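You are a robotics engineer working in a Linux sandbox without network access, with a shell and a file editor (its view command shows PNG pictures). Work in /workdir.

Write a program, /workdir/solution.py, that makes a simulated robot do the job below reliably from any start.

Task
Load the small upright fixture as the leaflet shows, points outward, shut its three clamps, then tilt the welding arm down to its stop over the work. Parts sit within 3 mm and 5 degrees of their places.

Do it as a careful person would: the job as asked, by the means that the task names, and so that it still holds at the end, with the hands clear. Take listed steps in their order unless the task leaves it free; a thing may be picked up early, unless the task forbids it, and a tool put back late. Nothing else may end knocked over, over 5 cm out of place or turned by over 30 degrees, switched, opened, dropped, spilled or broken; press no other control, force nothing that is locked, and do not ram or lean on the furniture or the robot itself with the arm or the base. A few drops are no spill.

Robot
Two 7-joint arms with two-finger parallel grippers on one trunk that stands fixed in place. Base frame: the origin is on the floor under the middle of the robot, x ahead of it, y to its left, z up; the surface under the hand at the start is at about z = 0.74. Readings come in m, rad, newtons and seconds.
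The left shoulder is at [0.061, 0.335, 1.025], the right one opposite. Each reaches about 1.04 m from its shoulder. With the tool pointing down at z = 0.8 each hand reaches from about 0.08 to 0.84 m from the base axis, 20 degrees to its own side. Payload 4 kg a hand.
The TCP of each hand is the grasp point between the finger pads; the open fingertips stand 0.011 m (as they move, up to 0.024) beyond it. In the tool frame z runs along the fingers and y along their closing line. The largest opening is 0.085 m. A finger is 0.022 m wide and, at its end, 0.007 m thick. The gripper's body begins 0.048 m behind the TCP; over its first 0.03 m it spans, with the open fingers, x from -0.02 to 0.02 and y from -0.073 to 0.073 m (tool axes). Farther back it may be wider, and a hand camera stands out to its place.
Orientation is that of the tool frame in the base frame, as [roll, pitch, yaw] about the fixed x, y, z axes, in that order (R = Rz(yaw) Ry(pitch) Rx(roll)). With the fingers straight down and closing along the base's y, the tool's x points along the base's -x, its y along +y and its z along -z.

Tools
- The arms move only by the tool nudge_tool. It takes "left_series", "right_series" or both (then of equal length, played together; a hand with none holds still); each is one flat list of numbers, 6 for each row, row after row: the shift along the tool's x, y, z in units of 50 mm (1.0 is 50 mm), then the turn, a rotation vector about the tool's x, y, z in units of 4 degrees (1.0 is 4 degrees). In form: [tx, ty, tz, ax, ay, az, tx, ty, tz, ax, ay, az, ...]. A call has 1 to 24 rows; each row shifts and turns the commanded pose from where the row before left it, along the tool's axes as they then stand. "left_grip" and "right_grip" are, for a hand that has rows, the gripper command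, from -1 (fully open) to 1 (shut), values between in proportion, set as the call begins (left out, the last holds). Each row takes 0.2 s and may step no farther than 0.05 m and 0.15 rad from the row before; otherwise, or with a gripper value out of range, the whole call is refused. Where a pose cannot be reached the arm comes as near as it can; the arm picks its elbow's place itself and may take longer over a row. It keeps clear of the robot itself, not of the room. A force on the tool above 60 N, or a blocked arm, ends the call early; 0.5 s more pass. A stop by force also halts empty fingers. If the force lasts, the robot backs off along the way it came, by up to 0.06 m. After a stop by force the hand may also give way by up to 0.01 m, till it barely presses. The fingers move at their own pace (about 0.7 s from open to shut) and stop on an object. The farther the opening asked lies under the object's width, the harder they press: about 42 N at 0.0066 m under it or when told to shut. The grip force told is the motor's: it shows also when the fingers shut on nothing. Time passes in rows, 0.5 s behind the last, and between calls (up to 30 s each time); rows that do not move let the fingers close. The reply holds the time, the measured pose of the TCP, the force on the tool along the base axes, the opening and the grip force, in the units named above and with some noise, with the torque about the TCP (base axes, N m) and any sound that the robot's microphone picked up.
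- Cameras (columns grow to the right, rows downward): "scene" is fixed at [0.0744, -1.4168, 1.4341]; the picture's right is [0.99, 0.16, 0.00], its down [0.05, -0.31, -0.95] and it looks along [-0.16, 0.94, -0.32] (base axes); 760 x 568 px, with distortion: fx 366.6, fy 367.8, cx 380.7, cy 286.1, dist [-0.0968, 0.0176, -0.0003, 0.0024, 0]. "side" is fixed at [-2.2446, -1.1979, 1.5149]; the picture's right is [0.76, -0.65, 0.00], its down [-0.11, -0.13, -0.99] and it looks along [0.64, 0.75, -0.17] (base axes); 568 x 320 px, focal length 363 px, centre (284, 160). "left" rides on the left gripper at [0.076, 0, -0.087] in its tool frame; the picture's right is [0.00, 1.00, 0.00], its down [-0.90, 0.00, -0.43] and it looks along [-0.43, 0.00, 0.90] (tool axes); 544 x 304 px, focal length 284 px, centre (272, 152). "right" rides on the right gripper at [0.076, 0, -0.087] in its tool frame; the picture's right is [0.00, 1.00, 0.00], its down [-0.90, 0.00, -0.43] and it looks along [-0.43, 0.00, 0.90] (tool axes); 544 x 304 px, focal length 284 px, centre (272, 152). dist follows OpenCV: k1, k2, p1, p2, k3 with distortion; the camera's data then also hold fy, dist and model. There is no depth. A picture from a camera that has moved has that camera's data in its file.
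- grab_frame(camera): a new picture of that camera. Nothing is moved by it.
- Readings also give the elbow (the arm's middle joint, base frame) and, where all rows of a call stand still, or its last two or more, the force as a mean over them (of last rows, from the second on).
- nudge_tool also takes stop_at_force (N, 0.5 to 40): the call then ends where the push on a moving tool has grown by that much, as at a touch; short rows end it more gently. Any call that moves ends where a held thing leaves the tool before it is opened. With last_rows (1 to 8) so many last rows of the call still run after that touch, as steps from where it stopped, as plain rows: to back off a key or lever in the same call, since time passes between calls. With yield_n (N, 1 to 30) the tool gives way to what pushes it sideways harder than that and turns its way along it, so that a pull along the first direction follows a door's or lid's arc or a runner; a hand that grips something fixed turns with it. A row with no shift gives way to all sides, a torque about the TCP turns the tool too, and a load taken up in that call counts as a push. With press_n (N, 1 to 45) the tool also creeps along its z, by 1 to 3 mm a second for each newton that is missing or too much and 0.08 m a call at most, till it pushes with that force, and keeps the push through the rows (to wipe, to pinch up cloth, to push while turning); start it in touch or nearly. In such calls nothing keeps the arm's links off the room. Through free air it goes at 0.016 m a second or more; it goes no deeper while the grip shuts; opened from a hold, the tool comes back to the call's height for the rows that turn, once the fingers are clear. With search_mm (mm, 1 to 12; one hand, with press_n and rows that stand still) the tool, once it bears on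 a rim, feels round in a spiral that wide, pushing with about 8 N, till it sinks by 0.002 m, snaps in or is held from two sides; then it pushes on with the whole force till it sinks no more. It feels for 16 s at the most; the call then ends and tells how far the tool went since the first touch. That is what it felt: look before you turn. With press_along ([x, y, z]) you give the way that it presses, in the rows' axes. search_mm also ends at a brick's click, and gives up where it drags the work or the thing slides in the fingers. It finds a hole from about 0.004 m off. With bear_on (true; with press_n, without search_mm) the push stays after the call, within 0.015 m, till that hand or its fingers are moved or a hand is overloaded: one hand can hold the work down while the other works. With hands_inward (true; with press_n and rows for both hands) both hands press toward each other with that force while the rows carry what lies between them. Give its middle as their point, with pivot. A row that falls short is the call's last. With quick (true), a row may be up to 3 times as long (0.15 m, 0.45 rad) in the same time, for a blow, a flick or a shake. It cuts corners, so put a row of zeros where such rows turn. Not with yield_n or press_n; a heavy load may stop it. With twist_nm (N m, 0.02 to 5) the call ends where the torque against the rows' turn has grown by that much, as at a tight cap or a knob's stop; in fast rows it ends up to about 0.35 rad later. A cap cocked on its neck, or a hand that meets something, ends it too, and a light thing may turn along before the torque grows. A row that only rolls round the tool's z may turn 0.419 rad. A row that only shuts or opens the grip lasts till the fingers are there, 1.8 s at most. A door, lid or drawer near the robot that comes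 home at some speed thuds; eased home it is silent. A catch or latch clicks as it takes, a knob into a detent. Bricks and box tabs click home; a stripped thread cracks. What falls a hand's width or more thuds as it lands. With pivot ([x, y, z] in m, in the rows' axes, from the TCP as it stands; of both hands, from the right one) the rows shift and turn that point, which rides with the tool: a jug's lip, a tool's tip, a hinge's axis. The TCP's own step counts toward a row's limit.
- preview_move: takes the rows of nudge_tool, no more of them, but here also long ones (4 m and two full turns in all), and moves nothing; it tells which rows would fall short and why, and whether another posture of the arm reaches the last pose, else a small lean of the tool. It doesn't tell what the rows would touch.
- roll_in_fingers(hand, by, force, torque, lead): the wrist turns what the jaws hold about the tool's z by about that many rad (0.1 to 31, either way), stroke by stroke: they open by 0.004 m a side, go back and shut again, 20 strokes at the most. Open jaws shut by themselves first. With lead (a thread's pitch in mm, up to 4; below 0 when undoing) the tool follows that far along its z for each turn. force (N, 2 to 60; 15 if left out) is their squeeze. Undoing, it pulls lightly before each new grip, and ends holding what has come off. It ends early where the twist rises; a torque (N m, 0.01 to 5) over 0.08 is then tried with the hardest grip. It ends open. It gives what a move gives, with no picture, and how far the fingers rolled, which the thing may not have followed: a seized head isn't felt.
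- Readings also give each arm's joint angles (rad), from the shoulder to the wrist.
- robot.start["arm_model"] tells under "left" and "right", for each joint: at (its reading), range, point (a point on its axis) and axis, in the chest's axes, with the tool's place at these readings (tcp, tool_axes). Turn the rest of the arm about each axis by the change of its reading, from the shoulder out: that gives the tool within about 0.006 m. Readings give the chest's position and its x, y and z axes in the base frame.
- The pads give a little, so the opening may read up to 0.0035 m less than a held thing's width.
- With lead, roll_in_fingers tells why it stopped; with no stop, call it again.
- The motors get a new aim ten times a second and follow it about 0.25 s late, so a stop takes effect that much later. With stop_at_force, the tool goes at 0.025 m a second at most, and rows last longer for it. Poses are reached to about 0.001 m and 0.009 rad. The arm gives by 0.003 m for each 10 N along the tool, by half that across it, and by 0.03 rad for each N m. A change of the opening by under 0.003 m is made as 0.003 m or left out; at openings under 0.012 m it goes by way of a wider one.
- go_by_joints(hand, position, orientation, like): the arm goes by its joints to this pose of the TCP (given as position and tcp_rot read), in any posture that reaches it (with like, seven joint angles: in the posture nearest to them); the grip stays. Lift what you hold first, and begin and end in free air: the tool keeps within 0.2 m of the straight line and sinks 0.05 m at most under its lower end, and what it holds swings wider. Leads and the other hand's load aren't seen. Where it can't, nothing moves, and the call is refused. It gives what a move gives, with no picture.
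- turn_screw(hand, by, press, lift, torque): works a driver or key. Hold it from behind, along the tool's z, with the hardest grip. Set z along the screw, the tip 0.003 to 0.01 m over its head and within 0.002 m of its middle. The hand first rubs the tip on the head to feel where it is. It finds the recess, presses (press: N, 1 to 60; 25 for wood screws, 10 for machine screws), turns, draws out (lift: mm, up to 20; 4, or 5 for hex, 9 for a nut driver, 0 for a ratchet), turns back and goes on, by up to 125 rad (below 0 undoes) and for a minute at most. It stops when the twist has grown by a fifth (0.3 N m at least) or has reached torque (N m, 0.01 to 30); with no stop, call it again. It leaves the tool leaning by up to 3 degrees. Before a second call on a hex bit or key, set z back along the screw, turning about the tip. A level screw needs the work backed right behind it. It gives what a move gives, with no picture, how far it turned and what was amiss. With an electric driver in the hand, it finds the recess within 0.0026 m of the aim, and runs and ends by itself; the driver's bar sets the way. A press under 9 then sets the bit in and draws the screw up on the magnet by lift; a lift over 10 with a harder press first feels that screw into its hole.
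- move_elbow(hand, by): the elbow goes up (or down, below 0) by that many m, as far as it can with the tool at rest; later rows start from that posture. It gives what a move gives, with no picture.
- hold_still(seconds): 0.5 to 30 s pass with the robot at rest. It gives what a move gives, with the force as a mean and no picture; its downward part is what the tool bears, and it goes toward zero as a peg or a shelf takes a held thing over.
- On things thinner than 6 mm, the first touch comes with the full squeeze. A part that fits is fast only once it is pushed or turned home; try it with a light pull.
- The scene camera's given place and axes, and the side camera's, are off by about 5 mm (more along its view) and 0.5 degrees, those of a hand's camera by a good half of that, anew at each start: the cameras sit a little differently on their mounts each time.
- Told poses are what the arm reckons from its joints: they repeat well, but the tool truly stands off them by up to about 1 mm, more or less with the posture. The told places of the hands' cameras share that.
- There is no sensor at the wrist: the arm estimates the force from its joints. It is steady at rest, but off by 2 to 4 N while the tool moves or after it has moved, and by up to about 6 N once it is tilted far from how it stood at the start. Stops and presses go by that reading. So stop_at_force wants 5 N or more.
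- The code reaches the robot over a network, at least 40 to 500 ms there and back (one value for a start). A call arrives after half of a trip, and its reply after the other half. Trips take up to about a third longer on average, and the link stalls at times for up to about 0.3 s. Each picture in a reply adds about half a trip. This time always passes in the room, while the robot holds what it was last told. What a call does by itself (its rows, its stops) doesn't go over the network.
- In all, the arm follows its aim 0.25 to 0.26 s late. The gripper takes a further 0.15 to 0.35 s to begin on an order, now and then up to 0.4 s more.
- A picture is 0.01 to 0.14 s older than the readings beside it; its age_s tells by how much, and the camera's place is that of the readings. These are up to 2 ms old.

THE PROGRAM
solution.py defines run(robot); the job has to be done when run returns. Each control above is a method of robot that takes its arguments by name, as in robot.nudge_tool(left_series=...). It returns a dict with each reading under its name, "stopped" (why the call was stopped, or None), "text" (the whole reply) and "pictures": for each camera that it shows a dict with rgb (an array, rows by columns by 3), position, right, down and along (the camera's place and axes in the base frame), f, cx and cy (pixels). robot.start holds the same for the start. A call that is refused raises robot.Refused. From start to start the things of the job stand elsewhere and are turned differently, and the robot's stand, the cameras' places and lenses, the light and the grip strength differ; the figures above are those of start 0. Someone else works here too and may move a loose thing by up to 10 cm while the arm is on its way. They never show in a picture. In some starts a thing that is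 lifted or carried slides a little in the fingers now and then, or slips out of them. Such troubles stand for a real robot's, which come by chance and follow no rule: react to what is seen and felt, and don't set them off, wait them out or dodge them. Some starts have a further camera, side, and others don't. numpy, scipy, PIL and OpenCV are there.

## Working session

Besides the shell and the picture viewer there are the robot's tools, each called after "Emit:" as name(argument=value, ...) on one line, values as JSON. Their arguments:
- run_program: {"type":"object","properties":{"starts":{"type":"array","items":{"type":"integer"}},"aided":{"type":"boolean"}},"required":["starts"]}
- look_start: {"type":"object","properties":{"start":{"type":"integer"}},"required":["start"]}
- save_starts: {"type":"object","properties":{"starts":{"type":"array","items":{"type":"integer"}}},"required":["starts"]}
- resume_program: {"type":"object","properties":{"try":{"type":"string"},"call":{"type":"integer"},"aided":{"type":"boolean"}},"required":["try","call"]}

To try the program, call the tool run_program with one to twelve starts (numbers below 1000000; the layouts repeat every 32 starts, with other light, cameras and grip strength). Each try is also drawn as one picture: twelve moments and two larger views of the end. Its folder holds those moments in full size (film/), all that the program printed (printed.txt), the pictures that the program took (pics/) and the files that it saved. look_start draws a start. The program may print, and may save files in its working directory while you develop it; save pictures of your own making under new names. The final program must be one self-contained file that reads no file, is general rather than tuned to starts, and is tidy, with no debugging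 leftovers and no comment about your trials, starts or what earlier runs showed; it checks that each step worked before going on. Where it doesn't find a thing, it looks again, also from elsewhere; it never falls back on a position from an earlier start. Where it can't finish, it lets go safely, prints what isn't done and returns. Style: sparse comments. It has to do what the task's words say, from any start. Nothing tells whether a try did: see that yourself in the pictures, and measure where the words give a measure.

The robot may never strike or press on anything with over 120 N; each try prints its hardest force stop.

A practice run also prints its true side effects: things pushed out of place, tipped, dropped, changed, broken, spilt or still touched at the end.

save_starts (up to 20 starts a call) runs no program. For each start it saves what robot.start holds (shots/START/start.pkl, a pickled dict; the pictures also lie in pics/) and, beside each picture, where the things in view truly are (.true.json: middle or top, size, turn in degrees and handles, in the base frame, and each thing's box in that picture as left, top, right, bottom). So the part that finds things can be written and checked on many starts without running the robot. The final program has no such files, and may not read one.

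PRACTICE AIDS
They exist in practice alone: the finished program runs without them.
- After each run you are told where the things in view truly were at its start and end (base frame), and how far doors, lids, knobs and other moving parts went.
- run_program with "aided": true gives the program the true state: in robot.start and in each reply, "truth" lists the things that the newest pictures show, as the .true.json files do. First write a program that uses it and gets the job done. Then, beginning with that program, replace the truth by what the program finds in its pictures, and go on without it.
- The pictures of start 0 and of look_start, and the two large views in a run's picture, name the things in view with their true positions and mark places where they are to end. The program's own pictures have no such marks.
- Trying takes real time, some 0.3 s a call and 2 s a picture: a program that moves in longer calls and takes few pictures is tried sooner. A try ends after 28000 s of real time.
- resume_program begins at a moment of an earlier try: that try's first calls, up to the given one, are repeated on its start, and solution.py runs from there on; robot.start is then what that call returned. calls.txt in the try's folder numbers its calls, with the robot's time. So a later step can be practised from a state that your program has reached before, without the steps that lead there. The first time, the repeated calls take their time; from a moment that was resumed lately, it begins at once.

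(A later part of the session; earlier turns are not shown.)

```bash
cd /workdir; grep -nE "^calibrate|^part " runs/025_start130/log.txt | cut -c1-260; sed -n 470,660p runs/025_start130/log.txt | grep -vE "hold_|   trial|   route|searched|grab" | sed -E 's/ +/ /g; s/\[ /[/g; s/ \]/]/g' | cut -c1-200 | head -150; cat dev/truthutil.py
```

```text
18:calibrate left 0 0.93 [ 2.39 -1.84  0.11 -0.01  0.   -0.09] [ 0.15  1.21  0.77 -0.   -0.07  0.08] [(96, 0.99), (96, 0.97), (96, 0.98), (293, 0.92), (371, 0.91), (243, 0.9)]
40:calibrate right 0 0.93 [-3.57 -1.4   1.33 -0.06  0.    0.41] [ 1.62 -0.93  0.81 -0.07 -0.09  0.06] [(96, 0.98), (96, 0.94), (96, 0.98), (338, 0.92), (367, 0.92), (265, 0.91)]
46:part upright [ -3.  215.7  12.4] [-32.4  90.  -37.3] ERR [ 0.1 -0.1  0.4  0.2 90. ]
47:part foot [ -41.9 -222.8   -0.1] [-0.  -0.  44.1] ERR [ 0.6  0.2 -0.1  0.1  0. ]
48:part upright [-76.  295.8  12.7] [-151.    89.9 -160.1] ERR [ 0.3  0.2  0.6 -0.2 90. ]
49:part cross tube [-104.6    2.8    9.9] [   0.     0.1 -178.4] ERR [-0.1 -0.2 -0.1 -0.4  0. ]
50:part foot [122.6 -76.3  -0. ] [ 0.   0.  40.7] ERR [ 0.1  0.7 -0.  -0.3  0. ]
707:part upright [ 113.7 -156.4   12.5] [  41.8  -90.  -171.7] ERR [ -12.8   -3.9    0.5 -179.9   90. ]
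 shot 31 confirm upright
register [-0.13 0.16 -0.25 -0.02 -0.03 0.02] 128 0.38
locate upright [-0.03 0.82 -0.82 0.08 0.03 -0.02] 0.75 27 [7, 7, 6, 4, 6, 4, 5, 6, 6, 4, 5] 0 [-11.5 215.6 12.2] [-86.6 89.8 -91.2] ERR [-8.4 0.2 0.2 0.4 90.]
 #183 t=401 cpu=68 nudge {'right_series': 3, 'stop_at_force': 10} -> [102.3 207.1 39.8] [-0. 15. -4.2] w=38.8 F=[-0.7 -0.7 -0.7] 
 #184 t=402 cpu=68 nudge {'right_series': 3, 'stop_at_force': 8} -> [101. 206.2 31.6] [-0.5 15.1 -4.9] w=38.8 F=[0.01 -1.4 0.8] 
 #185 t=404 cpu=68 nudge {'right_series': 3, 'stop_at_force': 8} -> [98.6 206.4 28.7] [0.1 15. -4.7] w=38.8 F=[-0.89 -1.11 -1.] 
 #186 t=406 cpu=68 nudge {'right_series': 5, 'right_grip': 1.0} -> [98.7 206.3 28.8] [-0. 14.9 -4.7] w=24.8 F=[-1.49 -1.41 -1.] 
 #187 t=407 cpu=68 nudge {'right_series': 4, 'stop_at_force': 20} -> [99.2 206.3 44.9] [0.1 14.8 -4.7] w=24.8 F=[-0.99 -0.72 -7.] LOAD [-7.9 -1.1 0.3 0.2 90.] 
 shot 32 hold upright
register [-0.17 0.03 -0.17 -0.01 -0.02 0.02] 88 0.56
 fits [(4, 0.8), (-5, 0.6), (-5, 0.6), (-5, 0.7), (-5, 0.7), (-4, 0.6), (-6, 0.6), (-2, 0.6), (-2, 0.6), (-5, 0.7), (-1, 0.7)]
hold [-0.19 0.4 0.51] [0.24 -0.6 -0.06] ERR [-8.1 -0.7 -0.9 -0. 90.]
PUT right upright right None 0 [100. 206. 28.] [-0.1 15. -4.6] [140. 196. 0.] [-0. -0. -60.]
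 #190 t=411 cpu=69 nudge {'right_series': 5, 'stop_at_force': 16} -> [96.8 206.8 68.2] [-10.9 5.1 -15.4] w=24.8 F=[-1.29 -1.11 -5.2] LOAD [-8.5 0.4 -1.7 2.2 81.] 
 #191 t=413 cpu=69 nudge {'right_series': 4} -> [92.8 209.2 89.5] [-17.8 -8.9 -23.8] w=24.8 F=[-0.1 -0.01 -3.9] LOAD [-8.6 0.8 -2.9 8.1 67.] 
 #192 t=414 cpu=69 nudge {'right_series': 6, 'stop_at_force': 16} -> [88.2 211.9 109.8] [-21.5 -24.5 -30.1] w=24.8 F=[-0.4 0.49 -3.] LOAD [-7.5 1.5 -4.1 15.8 52.] 
 #193 t=418 cpu=69 nudge {'right_series': 15} -> [131.7 210.8 149.3] [-0.5 -74.5 -59.3] w=24.8 F=[1.19 1.3 -1.1] LOAD [-4.9 0.3 -6.5 0.1 1.] 
 shot 33 hold upright
register [1.03 0.54 0.41 -0.11 0.17 0.03] 239 0.66
 fits [(5, 0.9), (0, 0.9), (2, 1.0), (1, 0.9), (0, 0.9), (0, 0.9), (-1, 0.8), (-1, 0.8), (3, 0.9), (-3, 0.9), (-1, 0.9)]
hold [-0.43 -0.47 1.43] [-0.31 -1.12 0.06] ERR [-3. -0.9 -6.4 0.3 2.]
 #196 t=421 cpu=69 nudge {'right_series': 1, 'stop_at_force': 10} -> [131.1 212. 150.1] [1.1 -73.4 -60.7] w=24.8 F=[2.59 0.92 -0.9] LOAD [-3. -0.9 -6. 0.4 3.] 
 #197 t=422 cpu=69 nudge {'right_series': 1, 'stop_at_force': 10} -> [131.4 211.8 151.2] [0.9 -73.3 -60.6] w=24.8 F=[2.39 0.82 -1.] LOAD [-3.8 -1.1 -5.9 0.3 3.] 
 #198 t=423 cpu=69 nudge {'right_series': 3, 'stop_at_force': 7} -> [130.7 212.3 145.5] [-0.4 -73.6 -59.8] w=24.8 F=[2.58 2.42 -0.8] LOAD [-3.7 -0.8 -6.5 0.8 2.] 
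 #199 t=424 cpu=69 nudge {'right_series': 3, 'stop_at_force': 7} -> [131.3 212.5 141.1] [0.4 -73.2 -60.2] w=24.8 F=[2.89 1.02 -0.9] LOAD [-3.1 -1.4 -6.1 0.1 3.] 
 #200 t=427 cpu=69 nudge {'right_series': 10, 'stop_at_force': 7} -> [129.8 211.4 123.2] [0.4 -73.2 -60.3] w=24.8 F=[2.19 1.12 -0.8] LOAD [-3.6 -1.5 -6. 0.1 3.] 
 #201 t=428 cpu=69 nudge {'right_series': 4, 'stop_at_force': 7} -> [130.7 212.9 116.9] [0.1 -73.7 -60.1] w=24.8 F=[2.39 0.82 -1.3] LOAD [-3.6 -1.2 -6.1 0. 2.] 
 #202 t=430 cpu=69 nudge {'right_series': 5, 'stop_at_force': 7} -> [131.1 211.2 108.5] [0.3 -73.7 -60.2] w=24.8 F=[1.99 1.51 -1.] LOAD [-4.2 -1.8 -5.5 0.1 2.] 
 #203 t=432 cpu=69 nudge {'right_series': 3, 'stop_at_force': 7} -> [131.1 212. 106.3] [0.8 -73.5 -60.7] w=24.8 F=[3.39 1.53 1.] stopped in row 3 (right hand): the force on the tool changed by as much
lowered to -4.69
 #204 t=434 cpu=69 nudge {'right_series': 5, 'right_grip': 0.08235294117647063} -> [131.1 211.9 106.2] [0.8 -73.5 -60.7] w=39.6 F=[2.49 1.33 2.2] 
 #205 t=436 cpu=69 nudge {'right_series': 8, 'stop_at_force': 12} -> [131.1 210.9 143.7] [-0. -73.1 -60.2] w=39.6 F=[2.08 1.72 0.7] 
 hemmed [0.25]
 chain 20 [('right', array([-0., -76., 35.]), 8.0)]
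PICK right upright right right upright 0 [143.3 190.8 161.6] [-0. -0. 120.] [-0.3 -75.9 34.8] [-0. -0. 180.]
 #206 t=444 cpu=72 nudge {'right_series': 12, 'stop_at_force': 16} -> [164.8 151.6 236.4] [-1.1 -72.6 -59.2] w=39.6 F=[2.48 2.12 0.3] 
 #207 t=450 cpu=72 nudge {'right_series': 24} -> [164.9 152.3 237.] [-6.5 9. 83.4] w=39.6 F=[0.69 0.71 0.3] 
 #208 t=452 cpu=72 nudge {'right_series': 7} -> [165. 151.4 236.] [0.4 -4.4 119.9] w=39.6 F=[0.31 -0.5 -1.] 
 #209 t=454 cpu=72 nudge {'right_series': 5, 'right_grip': -1.0} -> [164.9 151.6 236.2] [0.4 -4.4 119.9] w=85.3 F=[0.21 -0.5 -1.] 
 shot 34 inspect upright
register [-2.44 0.51 -2.93 0.03 -0.22 -0.14] 433 0.82
locate upright [-1.66 4.28 -0. -0.04 -0.08 -0.5] 0.9 56 [5, 21, 22, 22, 23, 6, 1, 4, 9, 11, 9] 0 [143.2 199.6 -0.] [-0. -0.1 -60.5] ERR [0.7 -2.2 -0.1 -0.5 0.]
 #212 t=458 cpu=73 nudge {'right_series': 5, 'right_grip': 0.08235294117647063} -> [166.5 151.3 238.] [0.1 -4.4 119.7] w=38.8 F=[0.21 -0.5 -1.] 
 #213 t=460 cpu=73 nudge {'right_series': 3} -> [166.7 150.6 202.9] [0.2 -0.1 119.2] w=38.8 F=[-0.4 -0.5 -0.3] 
 #214 t=463 cpu=73 nudge {'right_series': 6, 'stop_at_force': 16} -> [146.2 194.4 183.] [0.3 -0. 119.3] w=38.8 F=[-0.3 -1. 1.1] 
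 shot 35 confirm upright
register [-1.54 0.61 -0.26 0.01 -0.11 -0.08] 329 0.77
locate upright [-0.81 -1.12 -0.02 0.04 0.12 -3.98] 0.7 62 [12, 12, -1, -3, 12, -1, 5, 6, 3, -7, 3] 0 [141.8 199.8 -0.] [0. 0. -64.5] ERR [-0.6 -2.3 -0.1 -4.5 0.]
 #217 t=466 cpu=73 nudge {'right_series': 2, 'stop_at_force': 10} -> [144.5 193.7 172.8] [0.1 -0.2 115.3] w=38.8 F=[-0.8 -0.3 1.6] 
 #218 t=467 cpu=73 nudge {'right_series': 3, 'stop_at_force': 8} -> [144.8 194.8 165.9] [-0. -0.3 115.4] w=38.8 F=[-1.1 -1.21 2.2] 
 #219 t=468 cpu=73 nudge {'right_series': 3, 'stop_at_force': 8} -> [144.5 194.4 161.2] [-0.2 0. 115.4] w=38.8 F=[-0.1 -0.8 0.2] 
 #220 t=470 cpu=73 nudge {'right_series': 5, 'right_grip': 1.0} -> [144.4 194.4 161.7] [-0.2 0.1 115.4] w=24.8 F=[-0.3 -0.4 0.1] 
 #221 t=472 cpu=73 nudge {'right_series': 3, 'stop_at_force': 20} -> [144. 193.4 175.1] [0.2 -0.2 114.9] w=24.8 F=[-0.58 -1.7 -5.2] LOAD [-1.4 -2.1 -0.7 -0.1 0.] 
 shot 36 hold upright
register [-1.49 0.93 0.11 -0.05 -0.12 -0.11] 341 0.76
 fits [(19, 0.9), (13, 0.9), (15, 0.9), (7, 0.9), (17, 0.9), (14, 0.9), (13, 0.9), (11, 0.9), (8, 0.8), (10, 0.8), (12, 0.8)]
hold [-1.84 -0.13 1.87] [-0.18 0.31 -0.14] ERR [-3. 0.3 -3.1 -0.2 0.]
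PUT right upright right right upright 0 [143.3 190.8 161.6] [-0. -0. 120.] [-0.3 -75.9 34.8] [-0. -0. 180.]
 #224 t=475 cpu=74 nudge {'right_series': 4, 'stop_at_force': 16} -> [142. 188. 180.9] [0.1 -0. 102.9] w=24.8 F=[-0.89 0.2 -3.6] LOAD [-2.4 -0.1 -2.7 -0.2 0.] 
 #225 t=480 cpu=74 nudge {'right_series': 24} -> [135.4 190.8 190.4] [0.2 0.5 44.1] w=24.8 F=[-1.29 -0.61 -3.4] LOAD [-4.9 0.2 -2.3 -0.1 0.] 
 #226 t=485 cpu=74 nudge {'right_series': 19} -> [133.7 195.6 197.6] [-0.2 0.7 -0.1] w=24.8 F=[-1.08 -1.4 -3.7] LOAD [-5.5 0.4 -3.1 -0.2 0.] 
 #227 t=490 cpu=74 nudge {'right_series': 24} -> [-0.9 234.2 200.3] [-0.2 0.9 -0.] w=24.8 F=[1.11 -0.49 -3.6] LOAD [-5.4 0. -1.4 -0.2 1.] 
 #228 t=496 cpu=74 nudge {'right_series': 24} -> [-101.7 174.6 200.6] [-0.3 0.8 -0.] w=24.8 F=[-0.2 1.6 -3.3] LOAD [-5.1 -1.7 -0.1 -0.2 1.] 
 #229 t=500 cpu=74 nudge {'right_series': 17} -> [-139. 90.1 200.8] [0.1 0.8 0.1] w=24.8 F=[-0.4 1.2 -3.5] LOAD [-3.4 -1.7 1.1 -0. 1.] 
 #230 t=507 cpu=74 nudge {'right_series': 17, 'stop_at_force': 16} -> [-115.7 -78.2 200.3] [0.1 0.9 -0.2] w=24.8 F=[0.3 1.2 -2.3] LOAD [-2.2 -1. -0.4 -0.4 1.] 
 #231 t=510 cpu=74 nudge {'right_series': 8} -> [-78.2 -77.4 199.4] [-0.2 0.4 0.] w=24.8 F=[-2.49 -0.21 -3.81] LOAD [-3.1 -0.5 -0.3 -0.1 0.] 
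 shot 37 hold upright
register [0.72 1.81 1.49 -0.15 -0.03 0.12] 328 0.65
 fits [(19, 0.9), (17, 0.9), (16, 0.9), (10, 0.8), (16, 0.9), (17, 0.9), (11, 0.8), (11, 0.8), (17, 0.9), (11, 0.8), (9, 0.8)]
hold [-0.72 -0. 0.37] [-0.13 -0.15 -0.05] ERR [-1.1 -1.2 -0.3 -0.3 0.]
 #234 t=514 cpu=74 nudge {'right_series': 7, 'stop_at_force': 10} -> [-66.4 -77.9 229.9] [-0.4 0.1 0.3] w=24.8 F=[-0.08 -0.71 -5.7] LOAD [-0.4 -1.1 -0.1 0.1 0.] 
 #235 t=517 cpu=74 nudge {'right_series': 12, 'stop_at_force': 10} -> [-10.6 -77.1 229.] [-0.4 0.3 0.3] w=24.8 F=[-1.49 -1.11 -3.4] LOAD [-0.7 -0.3 -1. 0.1 0.] 
 shot 38 hold upright
register [0.43 -0.08 -0.47 0.09 0.08 0.07] 643 0.48
 fits [(21, 0.9), (19, 0.9), (16, 0.9), (15, 0.9), (18, 0.9), (20, 1.0), (16, 0.9), (1, 0.7), (18, 0.9), (18, 0.9), (11, 0.8)]
hold [-0.34 0.06 0.52] [-0.14 -0.4 -0.04] ERR [-3.9 0.2 -1.8 0.1 0.]
 #238 t=519 cpu=75 nudge {'right_series': 1, 'stop_at_force': 10} -> [-11.9 -76.6 229.1] [-0.5 0.1 0.3] w=24.8 F=[-3.3 -1.01 -3.39] LOAD [-2.9 0.2 -1.5 0.1 0.] 
 #239 t=520 cpu=75 nudge {'right_series': 1, 'stop_at_force': 10} -> [-10.9 -75.8 229.6] [-0.6 0.2 0.3] w=24.8 F=[-4.6 -1.12 -1.19] LOAD [-2. -0.1 -1. 0.1 2.] 
 #240 t=522 cpu=75 nudge {'right_series': 3, 'stop_at_force': 7} -> [-9.7 -76.2 225.9] [-0.2 -0.3 0.3] w=24.8 F=[-5.7 -0.83 -0.09] LOAD [1.8 -0. -0.6 0.1 5.] 
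 #241 t=523 cpu=75 nudge {'right_series': 3, 'stop_at_force': 7} -> [-9.6 -75.5 220.4] [-0.5 -0.3 0.2] w=24.8 F=[-6.3 -0.43 1.41] LOAD [2.9 0.3 -1.1 -0. 7.] 
 #242 t=524 cpu=75 nudge {'right_series': 5, 'stop_at_force': 7} -> [-9.9 -74.9 217.3] [-0.6 -0.1 0.2] w=24.8 F=[-3.8 -1.12 -1.29] stopped in row 4 (right hand): the force on the tool changed by as mu
 #243 t=526 cpu=75 nudge {'right_series': 4, 'stop_at_force': 7} -> [-9.8 -74.9 217.2] [-0.6 -0.1 0.2] w=24.8 F=[-3.4 -0.82 -1.59] stopped in row 4 (right hand): the force on the tool changed by as mu
lowered to 17.94
 #244 t=527 cpu=75 nudge {'right_series': 4} -> [-7.4 -74.2 228.6] [-0.6 -0.2 0.2] w=24.8 F=[-2.91 -0.01 -6.19] LOAD [5. 0.4 -1. -0. 9.] 
 shot 39 hold upright
register [0.2 0.2 -1.54 0.06 0.09 0.01] 674 0.47
 fits [(10, 0.7), (16, 0.9), (11, 0.8), (14, 0.9), (17, 0.9), (6, 0.8), (11, 0.8), (17, 0.9), (14, 0.9), (15, 0.9), (6, 0.7)]
hold [-0.55 -0.04 -0.49] [0.1 -10.27 -0.1] ERR [-5.3 0. 0.2 -0.1 9.]
 #247 t=531 cpu=76 nudge {'right_series': 6, 'stop_at_force': 10} -> [-12.5 -75.7 229.3] [-0.2 -10.3 0.3] w=24.8 F=[-2.4 0.09 -2.3] LOAD [1.4 0.3 0.5 -0. 6.] 
 #248 t=532 cpu=76 nudge {'right_series': 3, 'stop_at_force': 7} -> [-12.5 -76.2 225.7] [-0.4 -10.2 0.3] w=24.8 F=[-4.19 -1.03 -0.8] LOAD [2.3 -0.4 0.9 -0.1 7.] 
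 #249 t=534 cpu=76 nudge {'right_series': 3, 'stop_at_force': 7} -> [-13. -75.4 221.7] [-0.3 -10.4 0.3] w=24.8 F=[-4.71 0.17 -3.99] stopped in row 3 (right hand): the force on the tool changed by as m
 #250 t=535 cpu=76 nudge {'right_series': 2, 'stop_at_force': 7} -> [-11.9 -76. 221.4] [-0.5 -10.4 0.5] w=24.8 F=[-6.9 -0.04 -0.59] LOAD [6.1 -0.3 0.7 0.2 11.] 
 #251 t=536 cpu=76 nudge {'right_series': 6, 'stop_at_force': 7} -> [-12.6 -76.9 216.9] [-0.5 -10.4 0.4] w=24.8 F=[-0.9 0.49 -0.7] stopped in row 4 (right hand): the force on the tool changed by as mu
 #252 t=538 cpu=76 nudge {'right_series': 4, 'stop_at_force': 7} -> [-13.6 -76.1 211.3] [-0.5 -10.2 0.4] w=24.8 F=[-4.09 -0.92 1.3] LOAD [6.2 -0.4 1.5 0.1 11.] 
 #253 t=539 cpu=76 nudge {'right_series': 4, 'stop_at_force': 7} -> [-14.1 -75.8 209.3] [-0.5 -10.2 0.4] w=24.8 F=[-2.5 -0.71 -0.8] stopped in row 3 (right hand): the force on the tool changed by as m
 #254 t=540 cpu=76 nudge {'right_series': 3, 'stop_at_force': 7} -> [-14.2 -75.9 208.9] [-0.6 -10.2 0.4] w=24.8 F=[-3. -0.72 -1.9] stopped in row 3 (right hand): the force on the tool changed by as mu
lowered to 10.47
 #255 t=542 cpu=76 nudge {'right_series': 4} -> [-11.9 -76.1 222.7] [-0.2 -10.8 0.4] w=24.8 F=[-0.7 -1. -5.2] LOAD [5.6 -0. 1.1 0.1 11.] 
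 shot 40 hold upright
register [-0.03 0.04 -0.26 0.01 0.13 -0.04] 687 0.5
 fits [(7, 0.6), (15, 0.9), (6, 0.8), (14, 0.9), (12, 0.9), (9, 0.8), (17, 0.9), (15, 0.9), (13, 0.9), (15, 0.9), (6, 0.7)]
hold [-0.31 -0.07 -0.81] [0.08 -11.47 -0.15] ERR [-4.8 -0.4 -0.3 -0. 11.]
 #258 t=546 cpu=77 nudge {'right_series': 7, 'stop_at_force': 10} -> [-17.2 -74.6 218.7] [-0.7 -21.3 0.5] w=24.8 F=[-3.68 -2.13 -2.5] LOAD [-1.4 -0.2 0.4 -0.1 5.] 
 #259 t=548 cpu=77 nudge {'right_series': 3, 'stop_at_force': 7} -> [-16.2 -74.6 218.7] [-0.3 -21.4 0.1] w=24.8 F=[-0.79 -2.01 -1.7] stopped in row 3 (right hand): the force on the tool changed by as 
lowered to 21.87
 #260 t=549 cpu=77 nudge {'right_series': 4} -> [-14.6 -74.4 231.3] [-0.4 -22.1 0.5] w=24.8 F=[1.22 -2.59 -4.] LOAD [2.2 0.4 0.2 0. 8.] 
 shot 41 hold upright
register [0.2 0.04 1.85 -0.06 -0.03 0.1] 537 0.6
 fits [(15, 0.8), (13, 0.8), (9, 0.8), (15, 0.8), (15, 0.8), (7, 0.7), (14, 0.8), (12, 0.8), (11, 0.8), (10, 0.8), (14, 0.8)]
hold [0.6 0.03 -0.37] [0.08 -6.83 -0.16] ERR [-3.8 0. -1.7 -0.4 8.]
 #263 t=553 cpu=77 nudge {'right_series': 5, 'stop_at_force': 10} -> [-15.2 -74.7 228.6] [-0.2 -28.6 0.7] w=24.8 F=[-1. 0.9 -2.3] LOAD [1.9 0.3 -1.9 0.2 7.] 
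 #264 t=554 cpu=77 nudge {'right_series': 3, 'stop_at_force': 7} -> [-15. -77.7 225.4] [-0.1 -28.8 0.7] w=24.8 F=[-1.91 2.29 1.1] LOAD [3.3 0.4 -2. 0.2 9.] 
 #265 t=555 cpu=77 nudge {'right_series': 3, 'stop_at_force': 7} -> [-15.8 -77.5 220.] [-1. -29. 1.1] w=24.8 F=[-3. -0.91 2.2] LOAD [3.9 -0.3 -1.4 0.2 9.] 
 #266 t=557 cpu=77 nudge {'right_series': 6, 'stop_at_force': 7} -> [-16.3 -76.5 214.8] [-0.3 -28.9 0.6] w=24.8 F=[0.5 0. -1.4] stopped in row 5 (right hand): the force on the tool changed by as much 
 #267 t=559 cpu=77 nudge {'right_series': 4, 'stop_at_force': 7} -> [-17.1 -77.8 209.4] [-0.3 -28.8 0.6] w=24.8 F=[-1.7 -0.41 -1.1] stopped in row 4 (right hand): the force on the tool changed by as m
 #268 t=560 cpu=77 nudge {'right_series': 2, 'stop_at_force': 7} -> [-17.1 -77.6 209.6] [-0.3 -28.9 0.5] w=24.8 F=[-0.5 -0.2 -2.1] stopped in row 2 (right hand): the force on the tool changed by as mu
lowered to 13.44
 #269 t=562 cpu=77 nudge {'right_series': 4} -> [-16.1 -77.7 221.7] [-0.3 -28.9 0.5] w=24.8 F=[1. -0.3 -3.1] LOAD [5.3 0.1 -1.7 -0.1 10.] 
 shot 42 hold upright
register [-0.16 0.48 -0.19 0.04 0.06 0.09] 528 0.52
 fits [(-4, 0.4), (14, 0.9), (13, 0.9), (12, 0.9), (7, 0.9), (9, 0.8), (9, 0.9), (7, 0.9), (15, 0.9), (7, 0.9), (-2, 0.8)]
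hold [-0.35 -0.13 -0.66] [0.33 -11.01 -0.22] ERR [-7.5 -0.5 -0.2 -0.3 10.]
 #272 t=565 cpu=78 nudge {'right_series': 7, 'stop_at_force': 10} -> [-17.7 -77.5 221.6] [-0.3 -39. 0.8] w=24.8 F=[-5.69 -1.73 2.1] LOAD [3.5 0.1 0. -0.1 12.] 
 #273 t=567 cpu=78 nudge {'right_series': 3, 'stop_at_force': 7} -> [-17.3 -77.4 220.5] [-0.2 -39.5 0.4] w=24.8 F=[1.3 -0.19 -1.1] stopped in row 3 (right hand): the force on the tool changed by as mu
 #274 t=568 cpu=78 nudge {'right_series': 3, 'stop_at_force': 7} -> [-18. -77. 218.2] [-0.2 -39.8 0.9] w=24.8 F=[-0.5 0.5 0.1] stopped in row 3 (right hand): the force on the tool changed by as much a
 #275 t=569 cpu=78 nudge {'right_series': 2, 'stop_at_force': 7} -> [-17.5 -76.9 218.5] [-0.2 -39.1 0.4] w=24.8 F=[-5.79 -1.03 2.2] LOAD [5.9 -0.3 -1. -0.4 14.] 
 #276 t=571 cpu=78 nudge {'right_series': 4, 'stop_at_force': 7} -> [-17.4 -76.6 218.] [0.1 -39.7 0.5] w=24.8 F=[2.39 1.61 -1.4] stopped in row 4 (right hand): the force on the tool changed by as much
lowered to 23.93
 #277 t=572 cpu=78 nudge {'right_series': 4} -> [-17.4 -76.8 230.] [0.1 -39.5 0.5] w=24.8 F=[3. 0.02 -3.3] LOAD [7.5 0.2 -0.4 -0.1 15.] 
 shot 43 hold upright
register [-0.84 0.48 -1.74 -0.03 0.12 0.06] 396 0.49
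 fits [(8, 0.8), (6, 0.8), (3, 0.7), (-1, 0.8), (-2, 0.8), (6, 0.8), (4, 0.8), (14, 0.9), (16, 0.9), (-1, 0.8), (2, 0.8)]
hold [0.13 0.01 0.35] [0.03 -1.96 -0.07] ERR [4.2 -0.4 -0.4 -0.2 16.]
 #280 t=575 cpu=78 nudge {'right_series': 2, 'stop_at_force': 10} -> [-19.2 -76.6 229.6] [-0.6 -41.3 0.9] w=24.8 F=[2.9 0.72 -2.] LOAD [4. -1.2 0.1 -0.2 14.] 
 #281 t=576 cpu=78 nudge {'right_series': 2, 'stop_at_force': 7} -> [-18.1 -75.3 226.1] [0. -41.4 0.5] w=24.8 F=[3. -0.38 -1.4] LOAD [4.2 -0.4 -0.4 -0.2 14.] 
 #282 t=578 cpu=78 nudge {'right_series': 3, 'stop_at_force': 7} -> [-19.5 -75.1 221.2] [-0.2 -41.7 0.7] w=24.8 F=[2.1 0.21 0.9] LOAD [4.2 -0.3 -0.2 -0.1 13.] 
 #283 t=579 cpu=78 nudge {'right_series': 8, 'stop_at_force': 7} -> [-20.1 -75.2 218.5] [-0.2 -41.7 0.7] w=24.8 F=[1.7 -0.19 -0.1] stopped in row 3 (right hand): the force on the tool changed by as mu
 #284 t=580 cpu=78 nudge {'right_series': 7, 'stop_at_force': 7} -> [-20.2 -75.9 218.2] [-0.4 -41.9 1.1] w=24.8 F=[-1.6 0.49 -0.2] stopped in row 3 (right hand): the force on the tool changed by as mu
lowered to 24.06
 #285 t=582 cpu=78 nudge {'right_series': 4} -> [-18.6 -75.6 229.5] [-0.3 -42. 1.3] w=24.8 F=[2.5 0.32 -2.8] LOAD [4.4 -0.8 -0.8 -0.7 13.] 
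 shot 44 hold upright
register [-0.64 0.84 -1.91 -0.04 0.08 -0.1] 334 0.52
 fits [(8, 0.8), (6, 0.8), (-1, 0.8), (4, 0.7), (-1, 0.8), (5, 0.8), (3, 0.7), (16, 0.9), (10, 0.9), (-1, 0.8), (2, 0.8)]
hold [1.05 -0. -1.] [-0.04 -0.04 -0.08] ERR [2.9 -0.8 -0.5 -0.7 13.]
 #288 t=585 cpu=79 nudge {'right_series': 2, 'stop_at_force': 15} -> [-18.3 -77.6 223.9] [0. -41.3 0.6] w=24.8 F=[-2.7 -0.22 2.] LOAD [3.5 -0.6 -0.5 -0.1 14.] 
SETBACK the upright does not go home 
 chain 20 [('right', array([156., -124., 0.]), 4.5), ('right', array([-0., -76., 35.]), 5.4)]
PUT right upright right None 0 [-18.3 -77.6 223.9] [0. -41.3 0.6] [156. -124. 0.] [-0. -0. -150.]
_SEEN = {}
def truth_base(truth):
    T = {t['name']: t for t in truth}
    _SEEN.update({k: t for k, t in T.items() if k not in _SEEN}); T = _SEEN
    if 'middle fixture clamp lever' not in T or 'welding arm' not in T: return np.eye(4)
    m, w = T['middle fixture clamp lever'], T['welding arm']
    yaw = np.degrees(np.arctan2(m['axis'][1], m['axis'][0])) - 90
    yaw = 15 * round(yaw / 15) if abs(yaw - 15 * round(yaw / 15)) < 1 else yaw
    R = turn(z=yaw)
    o = (np.array(m['pivot']) * 1000 - carry(R, (-74, 0, 87)) + np.array(w['pivot']) * 1000 - carry(R, (125, 8, 85))) / 2
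    return inv(shift(*o) @ R)
def lever_now(cell):
    return {t['name'][:6]: t['now'] for t in cell.arms[0].readings.get('truth', []) if 'now' in t and 'plunger' not in t['name']}
KINDS = {'spigot foot': FOOT, 'pointed upright': UPRIGHT, 'short cross tube': CROSS}
def truth_err(part, truth, B):
    c = [(norm(carry(B, np.array(t['centre']) * 1000) - part.middle), t) for t in truth if KINDS.get(t['name']) is part.kind]
    if not c: return None
    t = min(c, key=lambda i: i[0])[1]
    d = part.middle - carry(B, np.array(t['centre']) * 1000)
    P = inv(B) @ part.pose
    if part.kind is UPRIGHT and t['tilt'] > 45: a = (np.degrees(np.arctan2(P[1, 2], P[0, 2])) - t['yaw'] - 90 + 180) % 360 - 180
    elif part.kind is CROSS: a = (np.degrees(np.arctan2(P[1, 1], P[0, 1])) - t['yaw'] + 90) % 180 - 90
    else: a = (np.degrees(np.arctan2(P[1, 0], P[0, 0])) - t['yaw'] + 45) % 90 - 45
    return np.r_[d, a, t['tilt']]
```

```bash
cd /workdir; cat dev/show.py; cat dev/thold2.py | head -60; sed -n '/#231 /,/#240 /p' runs/025_start130/log.txt | cut -c1-220
```

```text
# show.py run cols scale shot...   (overlay of the model as it stood when the shot was taken)
import sys; sys.path.insert(0,'/workdir/dev')
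import warnings; warnings.simplefilter('ignore')
from off import *
import off
KN={k.name:k for k in (FOOT,UPRIGHT,CROSS)}
def open_run(run):
    d=glob.glob(f'/workdir/runs/{int(run):03d}_*')[0] if str(run).isdigit() else run
    r=R(); r.start,shots=pickle.load(open(d+'/shots.pkl','rb'))
    if shots[0]['lens'].shape!=(4,4):
        keep=sol._LOG[0]; sol._LOG[0]=open('/dev/null','w')
        for hand in ('left','right'):
            j=Job(r); arm=j.arms[hand=='left']
            for a in j.arms: a.base=a.mean_base=shots[-1]['base']
            j.calibrate(arm,[View(arm,r.start['pictures'][hand])]+[View(arm,s['pic']) for s in shots[:4] if s['hand']==hand])
            for s in shots:
                if s['hand']==hand: s['lens']=arm.lens; s['base_']=arm.mean_base
        for s in shots: s['base']=s['base_']
        sol._LOG[0]=keep; pickle.dump((r.start,shots),open(d+'/shots.pkl','wb'))
    return r,shots
def restore(r,sh):
    j=Job(r); arm=j.arms[sh['hand']=='left']; arm.readings.update(sh['last']); arm.readings['truth']=sh['truth']
    for a in j.arms: a.base=a.mean_base=sh['base']; a.wood=sh['wood']
    arm.lens=sh['lens']; arm.calibrated=True; j.arms_in_use=list(j.arms)
    for n,p,s in sh['parts']:
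        q=Part(KN[n],p); q.slot=s or None; j.parts.append(q)
    if sh['load'] is not None: arm.load=j.parts[sh['load']]; arm.hold=sh['hold']
    for l,a in zip((*j.clamps,j.welder),sh['levers']): l.angle=a
    return j,arm,View(arm,sh['pic'])
if __name__=='__main__':
    r,shots=open_run(sys.argv[1]); ims=[]; sol._LOG[0]=open('/dev/null','w')
    for k in sys.argv[4:]:
        sh=shots[int(k.rstrip('p'))]; j,arm,v=restore(r,sh); j.register(v)
        if arm.load: arm.load.pose=arm.tool@arm.hold
        items=[] if k.endswith('p') else [(p.kind.edges,p.pose,j.blockers(p),(0,255,0)) for p in j.parts]
        im=draw(v,items,float(sys.argv[3]),rgb=sh['pic']['rgb']); cv2.putText(im,k+' '+sh['tag'],(4,14),0,0.5,(0,255,255),1); ims.append(im)
    mont(ims,int(sys.argv[2]))
# scores fit_hold over saved runs: thold2.py runs...
import sys; sys.path.insert(0,'/workdir/dev')
from show import *
sol._LOG[0]=open('/dev/null','w')
E={}; bad=[]; T={}
for run in sys.argv[1:]:
    r,shots=open_run(run); B=truth_base(r.start['truth']); hold=None
    for k,sh in enumerate(shots):
        if not sh['tag'].startswith('hold'): hold=None; continue
        j,arm,v=restore(r,sh); j.register(v)
        if hold is None: hold=sh['hold']; down=-arm.tool[2,:3]
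        arm.hold=hold; arm.down=down; h=j.fit_hold(arm,v)
        arm.load.pose=arm.tool@h; e=truth_err(arm.load,sh['truth'],B)
        key=sh['tag'][5:10]+('side' if arm.load.kind is UPRIGHT and abs(h[2,2])<0.8 else '')
        if e is not None:
            E.setdefault(key,[]).append(norm(e[:3]))
            if norm(e[:3])>3: bad.append('%s:%d %s %s'%(run.split('start')[1],k,key,e[:3].round()))
        if k%3==0:
            for d,pv in ((5,2),(11,-3)):
                arm.hold=inv(shift(*unit(-arm.tool[2,:3]*(1,0,1))*d)@about(PADS,turn(y=pv)))@h; h2=j.fit_hold(arm,v)
                T.setdefault(key,[]).append(norm(carry(h2,arm.load.kind.middle)-carry(h,arm.load.kind.middle)))
        hold=h; down=-arm.tool[2,:3]
for k,e in E.items(): e=np.array(e); t=np.array(T[k]); print(k,len(e),'rms %.2f'%np.sqrt((e**2).mean()),'>2:',(e>2).sum(),'>3:',(e>3).sum(),'| slid',len(t),'>2:',(t>2).sum(),'>4:',(t>4).sum())
print(bad)
   #231 t=510 cpu=74 nudge {'right_series': 8} -> [-78.2 -77.4 199.4] [-0.2  0.4  0. ] w=24.8 F=[-2.49 -0.21 -3.81]  LOAD [-3.1 -0.5 -0.3 -0.1  0. ] 
   #232 t=511 cpu=74 hold_ {'seconds': 0.5} -> [-78.2 -77.3 199.5] [-0.2  0.3  0. ] w=24.8 F=[-2.49 -0.31 -3.91]  LOAD [-2.9 -0.4 -0.1 -0.1  0. ] 
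   #233 grab right
   shot 37 hold upright
register [ 0.72  1.81  1.49 -0.15 -0.03  0.12] 328 0.65
   fits [(19, 0.9), (17, 0.9), (16, 0.9), (10, 0.8), (16, 0.9), (17, 0.9), (11, 0.8), (11, 0.8), (17, 0.9), (11, 0.8), (9, 0.8)]
hold [-0.72 -0.    0.37] [-0.13 -0.15 -0.05] ERR [-1.1 -1.2 -0.3 -0.3  0. ]
   #234 t=514 cpu=74 nudge {'right_series': 7, 'stop_at_force': 10} -> [-66.4 -77.9 229.9] [-0.4  0.1  0.3] w=24.8 F=[-0.08 -0.71 -5.7 ]  LOAD [-0.4 -1.1 -0.1  0.1  0. ] 
   #235 t=517 cpu=74 nudge {'right_series': 12, 'stop_at_force': 10} -> [-10.6 -77.1 229. ] [-0.4  0.3  0.3] w=24.8 F=[-1.49 -1.11 -3.4 ]  LOAD [-0.7 -0.3 -1.   0.1  0. ] 
   #236 t=518 cpu=74 hold_ {'seconds': 0.5} -> [-10.7 -77.  229.3] [-0.3  0.1  0.3] w=24.8 F=[-1.49 -1.01 -3.3 ]  LOAD [-0.7 -0.2 -1.7  0.1  0. ] 
   #237 grab right
   shot 38 hold upright
register [ 0.43 -0.08 -0.47  0.09  0.08  0.07] 643 0.48
   fits [(21, 0.9), (19, 0.9), (16, 0.9), (15, 0.9), (18, 0.9), (20, 1.0), (16, 0.9), (1, 0.7), (18, 0.9), (18, 0.9), (11, 0.8)]
hold [-0.34  0.06  0.52] [-0.14 -0.4  -0.04] ERR [-3.9  0.2 -1.8  0.1  0. ]
   #238 t=519 cpu=75 nudge {'right_series': 1, 'stop_at_force': 10} -> [-11.9 -76.6 229.1] [-0.5  0.1  0.3] w=24.8 F=[-3.3  -1.01 -3.39]  LOAD [-2.9  0.2 -1.5  0.1  0. ] 
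   #239 t=520 cpu=75 nudge {'right_series': 1, 'stop_at_force': 10} -> [-10.9 -75.8 229.6] [-0.6  0.2  0.3] w=24.8 F=[-4.6  -1.12 -1.19]  LOAD [-2.  -0.1 -1.   0.1  2. ] 
   #240 t=522 cpu=75 nudge {'right_series': 3, 'stop_at_force': 7} -> [ -9.7 -76.2 225.9] [-0.2 -0.3  0.3] w=24.8 F=[-5.7  -0.83 -0.09]  LOAD [ 1.8 -0.  -0.6  0.1  5. ] 
```

```bash
cd /workdir; cat dev/src/40_see.py
```

```text
# ---------------------------------------------------------------- pictures

class View:
    """A hand camera's picture. 'nudge' corrects its place for the arm's error in this very posture."""

    def __init__(self, arm, picture):
        self.arm, self.told, self.nudge = arm, camera_pose(picture), np.zeros(6)
        self.focal, self.centre = picture['f'], np.array([picture['cx'], picture['cy']]) - 0.5
        rgb = picture['rgb'].astype(np.float32)
        self.size = rgb.shape[1::-1]
        self.usable = ~hand_mask(round(arm.width), self.size, self.focal, tuple(arm.mount.round(2).ravel()))
        r, g, b = np.moveaxis(np.log(cv2.GaussianBlur(rgb, (0, 0), 0.8) + 6), 2, 0)
        self.warm, self.pink = r - b, r - 2 * g + b
        r, g, b = np.moveaxis(np.sqrt(rgb + 4), 2, 0) * 18
        self.channels = np.dstack([(r + g + b) / 3, r - b, g - (r + b) / 2])

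    @property
    def pose(self):
        return self.arm.mean_base @ self.told @ twist(self.nudge) @ self.arm.lens

    def project(self, points):
        """Pixels of points given in the camera's frame."""
        return points[..., :2] / np.maximum(points[..., 2:], 1) * self.focal + self.centre

    def within(self, pixels):
        """The same view with other pixels to go by."""
        view = copy(self)
        view.usable = pixels
        return view

    def cover(self, solids, grow=0):
        """The pixels that convex solids, given by their corners in the world, cover."""
        mask = np.zeros(self.size[::-1], np.uint8)
        to_camera = inv(self.pose)
        for corners in solids:
            points = carry(to_camera, corners)
            if points[:, 2].min() > 15:
                cv2.fillConvexPoly(mask, cv2.convexHull((self.project(points) * 16).astype(np.int32)), 1, shift=4)
        return cv2.dilate(mask, np.ones((2 * grow + 1, 2 * grow + 1))) > 0

    def ground(self):
        """Where each pixel's ray meets the plane of the bench."""
        pixels = np.dstack(np.meshgrid(*map(np.arange, self.size)))
        rays = np.dstack([(pixels - self.centre) / self.focal, np.ones(self.size[::-1])]) @ self.pose[:3, :3].T
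        return self.pose[:3, 3] + rays * self.pose[2, 3] / np.maximum(-rays[..., 2:], 1e-6)

    def flatten(self, image, grid, z):
        """An image laid onto the level plane at height z; zero where the picture doesn't reach."""
        points = carry(inv(self.pose), grid.level(z))
        pixels = self.project(points).clip(-9, 9999).astype(np.float32)
        return cv2.remap(image.astype(np.float32), pixels, None, cv2.INTER_LINEAR)

    def colour(self, name):
        yellow = np.minimum((-self.pink - 0.25) / 0.25, (self.warm - 0.75) / 0.3)
        red = np.minimum((self.pink - 0.4) / 0.3, (self.warm - 0.55) / 0.3)
        orange = np.minimum((self.warm - 1.1) / 0.3, (0.75 - np.abs(self.pink)) / 0.2)
        return dict(yellow=yellow, red=red, orange=orange)[name].clip(0, 1) * self.usable

    def edge_samples(self, edges, to_camera, blockers):
        """Points on a body's visible edges, the edges' directions and slack; all, and the blockers, in its frame."""
        eye = inv(to_camera)[:3, 3]
        ends = carry(to_camera, edges[:, :2])
        counts = (norm(np.diff(self.project(ends), axis=1)[:, 0], axis=1) / 6).clip(0, 90).astype(int)
        counts *= showing(edges, eye) & (ends[..., 2].min(1) > 15)
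        k, points = spread_over(edges, counts)
        pixels = self.project(carry(to_camera, points)).round().astype(int)
        keep = ((pixels > 4) & (pixels < np.array(self.size) - 5)).all(1)
        keep[keep] = self.usable[pixels[keep, 1], pixels[keep, 0]]
        if len(blockers):
            keep[keep] = ~hidden(points[keep], eye, blockers)
        return points[keep], unit(edges[k, 1] - edges[k, 0])[keep], edges[k, 4, 2][keep]

    def edge_pixels(self, points, ways, scale, reach, shade):
        """The picture's edges next to points in the camera's frame: their pixels, normals and weights."""
        pixels = self.project(points)
        tangents = unit(self.project(points + 0.1 * ways) - pixels)
        normals = tangents[:, ::-1] * (1, -1) * scale[:, None]
        across, along = np.arange(-reach - 1, reach + 1.01, 0.25), np.linspace(-2.4, 2.4, 5)
        at = (pixels[:, None, None] + across[:, None, None] * normals[:, None, None]
              + along[:, None] * tangents[:, None, None])
        strip = cv2.remap(self.channels, at.reshape(len(at), -1, 2).astype(np.float32), None, cv2.INTER_CUBIC,
                          borderMode=cv2.BORDER_REPLICATE).reshape(*at.shape[:3], 3).mean(2)
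        slope, across = norm((strip[:, 4:] - strip[:, :-4]) * (shade, 1, 1), axis=2), across[2:-2]
        inner = slope[:, 1:-1]
        peaks = inner * ((inner >= slope[:, :-2]) & (inner > slope[:, 2:])) * np.exp(-1.2 * (across[1:-1] / reach) ** 2)
        best, rows = peaks.argmax(1) + 1, np.arange(len(at))
        a, b, c = (slope[rows, best + k] for k in (-1, 0, 1))
        offset = across[best] + (0.125 * (a - c) / np.minimum(a - 2 * b + c, -1e-6)).clip(-0.25, 0.25)
        weights = ((b - 2.5) / 9).clip(0, 1) * (peaks.max(1) > 0)
        return pixels + offset[:, None] * normals, normals / scale[:, None] ** 2, weights

    @cached_property
    def edge_maps(self):
        """For eight directions, how near each pixel is to a clear edge across that direction."""
        smooth = cv2.GaussianBlur(self.channels, (0, 0), 0.7) * np.float32((0.7, 1, 1))
        du, dv = (cv2.Sobel(smooth, -1, *order, scale=1 / 8) for order in ((1, 0), (0, 1)))
        ways = [(np.cos(a), np.sin(a)) for a in np.arange(8) * np.pi / 8]
        slopes, maps = [norm(du * c + dv * s, axis=2).astype(np.float32) for c, s in ways], []
        for slope, (c, s) in zip(slopes, ways):
            beside = [cv2.warpAffine(slope, np.array([[1, 0, k * c], [0, 1, k * s]]), self.size) for k in (-1, 1)]
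            crest = (slope >= np.maximum(*beside)) & (slope > 0.9 * np.max(slopes, 0))
            ridge = ((slope - 1.8) / 3.5).clip(0, 1) * crest
            maps.append(np.max([cv2.dilate(ridge, cv2.getStructuringElement(cv2.MORPH_ELLIPSE, (n, n))) * weight
                                for n, weight in ((3, 1), (5, 0.8), (7, 0.5), (9, 0.25))], 0))
        return np.array(maps)

    def scan(self, edges, poses):
        """For many poses of a body in the camera's frame: the weight of the edges that are borne out, and of all."""
        counts = np.clip(norm(edges[:, 0] - edges[:, 1], axis=1) // 7, 0, 8).astype(int)
        k, points = spread_over(edges, counts)
        ahead, weights = points + unit(edges[k, 1] - edges[k, 0]), 1 / (1 + 2 * edges[k, 4, 2] ** 2)
        sums = []
        for batch in np.array_split(poses, 1 + len(poses) // 2000):
            eyes = -np.einsum('nji,nj->ni', batch[:, :3, :3], batch[:, :3, 3])
            n, p = np.nonzero(showing(edges, eyes[:, None])[:, k])
            pixels, next_to = (self.project((q @ batch[:, :3, :3].transpose(0, 2, 1))[n, p] + batch[n, :3, 3])
                               for q in (points, ahead))
            u, v = pixels.round().clip(0, np.array(self.size) - 1).astype(int).T
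            weight = weights[p] * self.usable[v, u] * (np.abs(pixels - self.centre) < self.centre - 3).all(1)
            way = (np.arctan2(*(next_to - pixels).T[::-1]) * 8 / np.pi + 4).round().astype(int) % 8
            sums.append([np.bincount(n, w, len(batch)) for w in (weight * self.edge_maps[way, v, u], weight)])
        return np.concatenate(sums, 1)


def showing(edges, eye):
    facing = (edges[:, 2:4] * (eye - edges[:, 0])[..., None, :]).sum(-1) > 0
    return np.where(facing.all(-1), edges[:, 4, 1], facing.any(-1) * edges[:, 4, 0]) > 0


def spread_over(edges, counts):
    """So many points along each edge, and the edge of each."""
    k = np.repeat(np.arange(len(edges)), counts)
    along = (np.arange(len(k)) - np.repeat(np.cumsum(counts) - counts, counts) + 0.5) / counts[k]
    return k, edges[k, 0] + along[:, None] * (edges[k, 1] - edges[k, 0])


def leaders(poses, scores, points, count, distance=4.):
    """The best scored poses that differ in where they put some points."""
    order, best = np.argsort(-scores)[:4000], []
    places = points @ poses[order, :3, :3].transpose(0, 2, 1) + poses[order, None, :3, 3]
    while len(order) and len(best) < count:
        best.append(poses[order[0]])
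        far = norm(places - places[0], axis=2).max(1) > distance
        order, places = order[far], places[far]
    return best


@lru_cache(None)
def hand_mask(width, size, focal, mount):
    mount = np.reshape(mount, (4, 4))
    u, v = np.meshgrid(*[(np.arange(0, n, 4) + 2 - n / 2) / focal for n in size])
    rays = carry(mount, 300 * np.stack([u.ravel(), v.ravel(), np.ones(u.size)], 1))
    mask = hidden(rays, mount[:3, 3], hand_boxes(width)[:12], -2.5).reshape(u.shape).astype(np.uint8)
    return cv2.dilate(cv2.resize(mask, size, interpolation=cv2.INTER_NEAREST), np.ones((7, 7))) > 0


class Grid:
    def __init__(self, x0, x1, y0, y1, cell):
        self.origin, self.cell = np.array([x0, y0], float), cell
        self.points = np.moveaxis(np.mgrid[x0:x1:cell, y0:y1:cell], 0, 2).astype(float)
        self.shape = self.points.shape[:2]

    def level(self, z):
        return np.dstack([self.points, np.full(self.shape, z)])

    def index(self, points):
        cells = ((np.asarray(points)[..., :2] - self.origin) / self.cell).round().astype(int)
        return tuple(np.moveaxis(cells.clip(0, np.array(self.shape) - 1), -1, 0))


class Sighting:
    """A body in a view. place(x) gives its pose in the camera's frame for the unknowns x."""

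    def __init__(self, view, edges, place, blockers=(), shade=1.):
        self.view, self.edges, self.place = view, edges, place
        self.blockers, self.shade = blockers, shade
        self.count = self.weight = self.support = 0

    def measure(self, x, reach):
        pose = self.place(x)
        self.points, ways, slack = self.view.edge_samples(self.edges, pose, self.blockers)
        self.count, seen = len(self.points), carry(pose, self.points)
        self.scale = np.hypot(1, slack * self.view.focal / seen[:, 2])
        self.weight = np.sum(self.scale ** -2)
        if self.count:
            self.found = self.view.edge_pixels(seen, ways @ pose[:3, :3].T, self.scale, reach, self.shade)

    def misses(self, x):
        return ((self.view.project(carry(self.place(x), self.points)) - self.found[0]) * self.found[1]).sum(1)


def align(sightings, spread, reaches, x=None):
    """Fits the unknowns, which are expected within spread of zero, to the pictures' edges."""
    spread = np.array(spread, float)
    x = np.zeros(len(spread)) if x is None else np.array(x, float)
    for reach in reaches:
        for sighting in sightings:
            sighting.measure(x, reach)
        seen = [s for s in sightings if s.count]
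        if not seen:
            break
        weights = np.concatenate([s.found[2] for s in seen])
        miss = np.concatenate([s.misses(x) for s in seen])
        slopes = np.stack([np.concatenate([s.misses(x + 0.01 * e) for s in seen]) - miss
                           for e in np.eye(len(x))], 1) / 0.01
        step = np.zeros(len(x))
        for softness in (0.5, 0.35, 0.25, 0.25):
            weighted = slopes.T * weights / (1 + ((miss + slopes @ step) / (softness * reach)) ** 2)
            step = -np.linalg.solve(weighted @ slopes + np.diag(spread ** -2), weighted @ miss + x / spread ** 2)
        x += step
        for s in seen:
            s.support = np.average(np.minimum(2 * s.found[2], 1) * (np.abs(s.misses(x)) < 0.9), weights=s.scale ** -2)
    return x


def support(sightings):
    return sum(s.support * s.weight for s in sightings) / max(1, sum(s.weight for s in sightings))


class Match:
    """A fitted pose. support is the share of its edges that are borne out; evidence also grows with their length."""

    def __init__(self, pose, sightings):
        self.pose, self.support, self.weight = pose, support(sightings), sum(s.weight for s in sightings)
        self.evidence = self.weight * (self.support - 0.5)


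def spot_fixture(views, levers):
    """The fixture's likeliest pose in the world as it is assumed so far, and its score from 0 to 1."""
    grid, pad = Grid(-480, 560, -800, 800, 4), 45
    marks = [('yellow', carry(bar, (0, k, 0))[:2], 33, 1) for bar in BARS for k in (-0.6, 0, 0.6)]
    marks += [('yellow', (13, y), 84, 1) for y in (-20, 0, 20)]
    marks += [('yellow', (0, y), 33, -3) for y in (-NEST_Y, NEST_Y)]
    marks += [('yellow', (13, y), z, 1.5) for y in (-60, 60) for z in (140, 170)]
    marks += [('red', lever.grip(0)[:2], round(lever.grip(0)[2]), 4) for lever in levers]
    marks += [('orange', (125, 8), 293, 3)]
    layers = {}
    for colour, z in {(m[0], m[2]) for m in marks}:
        layer = np.max([view.flatten(view.colour(colour), grid, z) for view in views], 0)
        layers[colour, z] = cv2.GaussianBlur(cv2.dilate(layer, np.ones((3, 3))), (0, 0), 0.8)
    best = (-1, None)
    for yaw in range(-90, 91, 3):
        score = 0
        for colour, point, z, weight in marks:
            i, j = pad + (turn(z=yaw)[:2, :2] @ point / grid.cell).round().astype(int)
            score = score + weight * layers[colour, z][i:i - 2 * pad, j:j - 2 * pad]
        i, j = np.unravel_index(score.argmax(), score.shape)
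        if score[i, j] > best[0]:
            best = (score[i, j], shift(*grid.points[i + pad, j + pad]) @ turn(z=yaw))
    return best[1], best[0] / sum(m[3] for m in marks if m[3] > 0)
```

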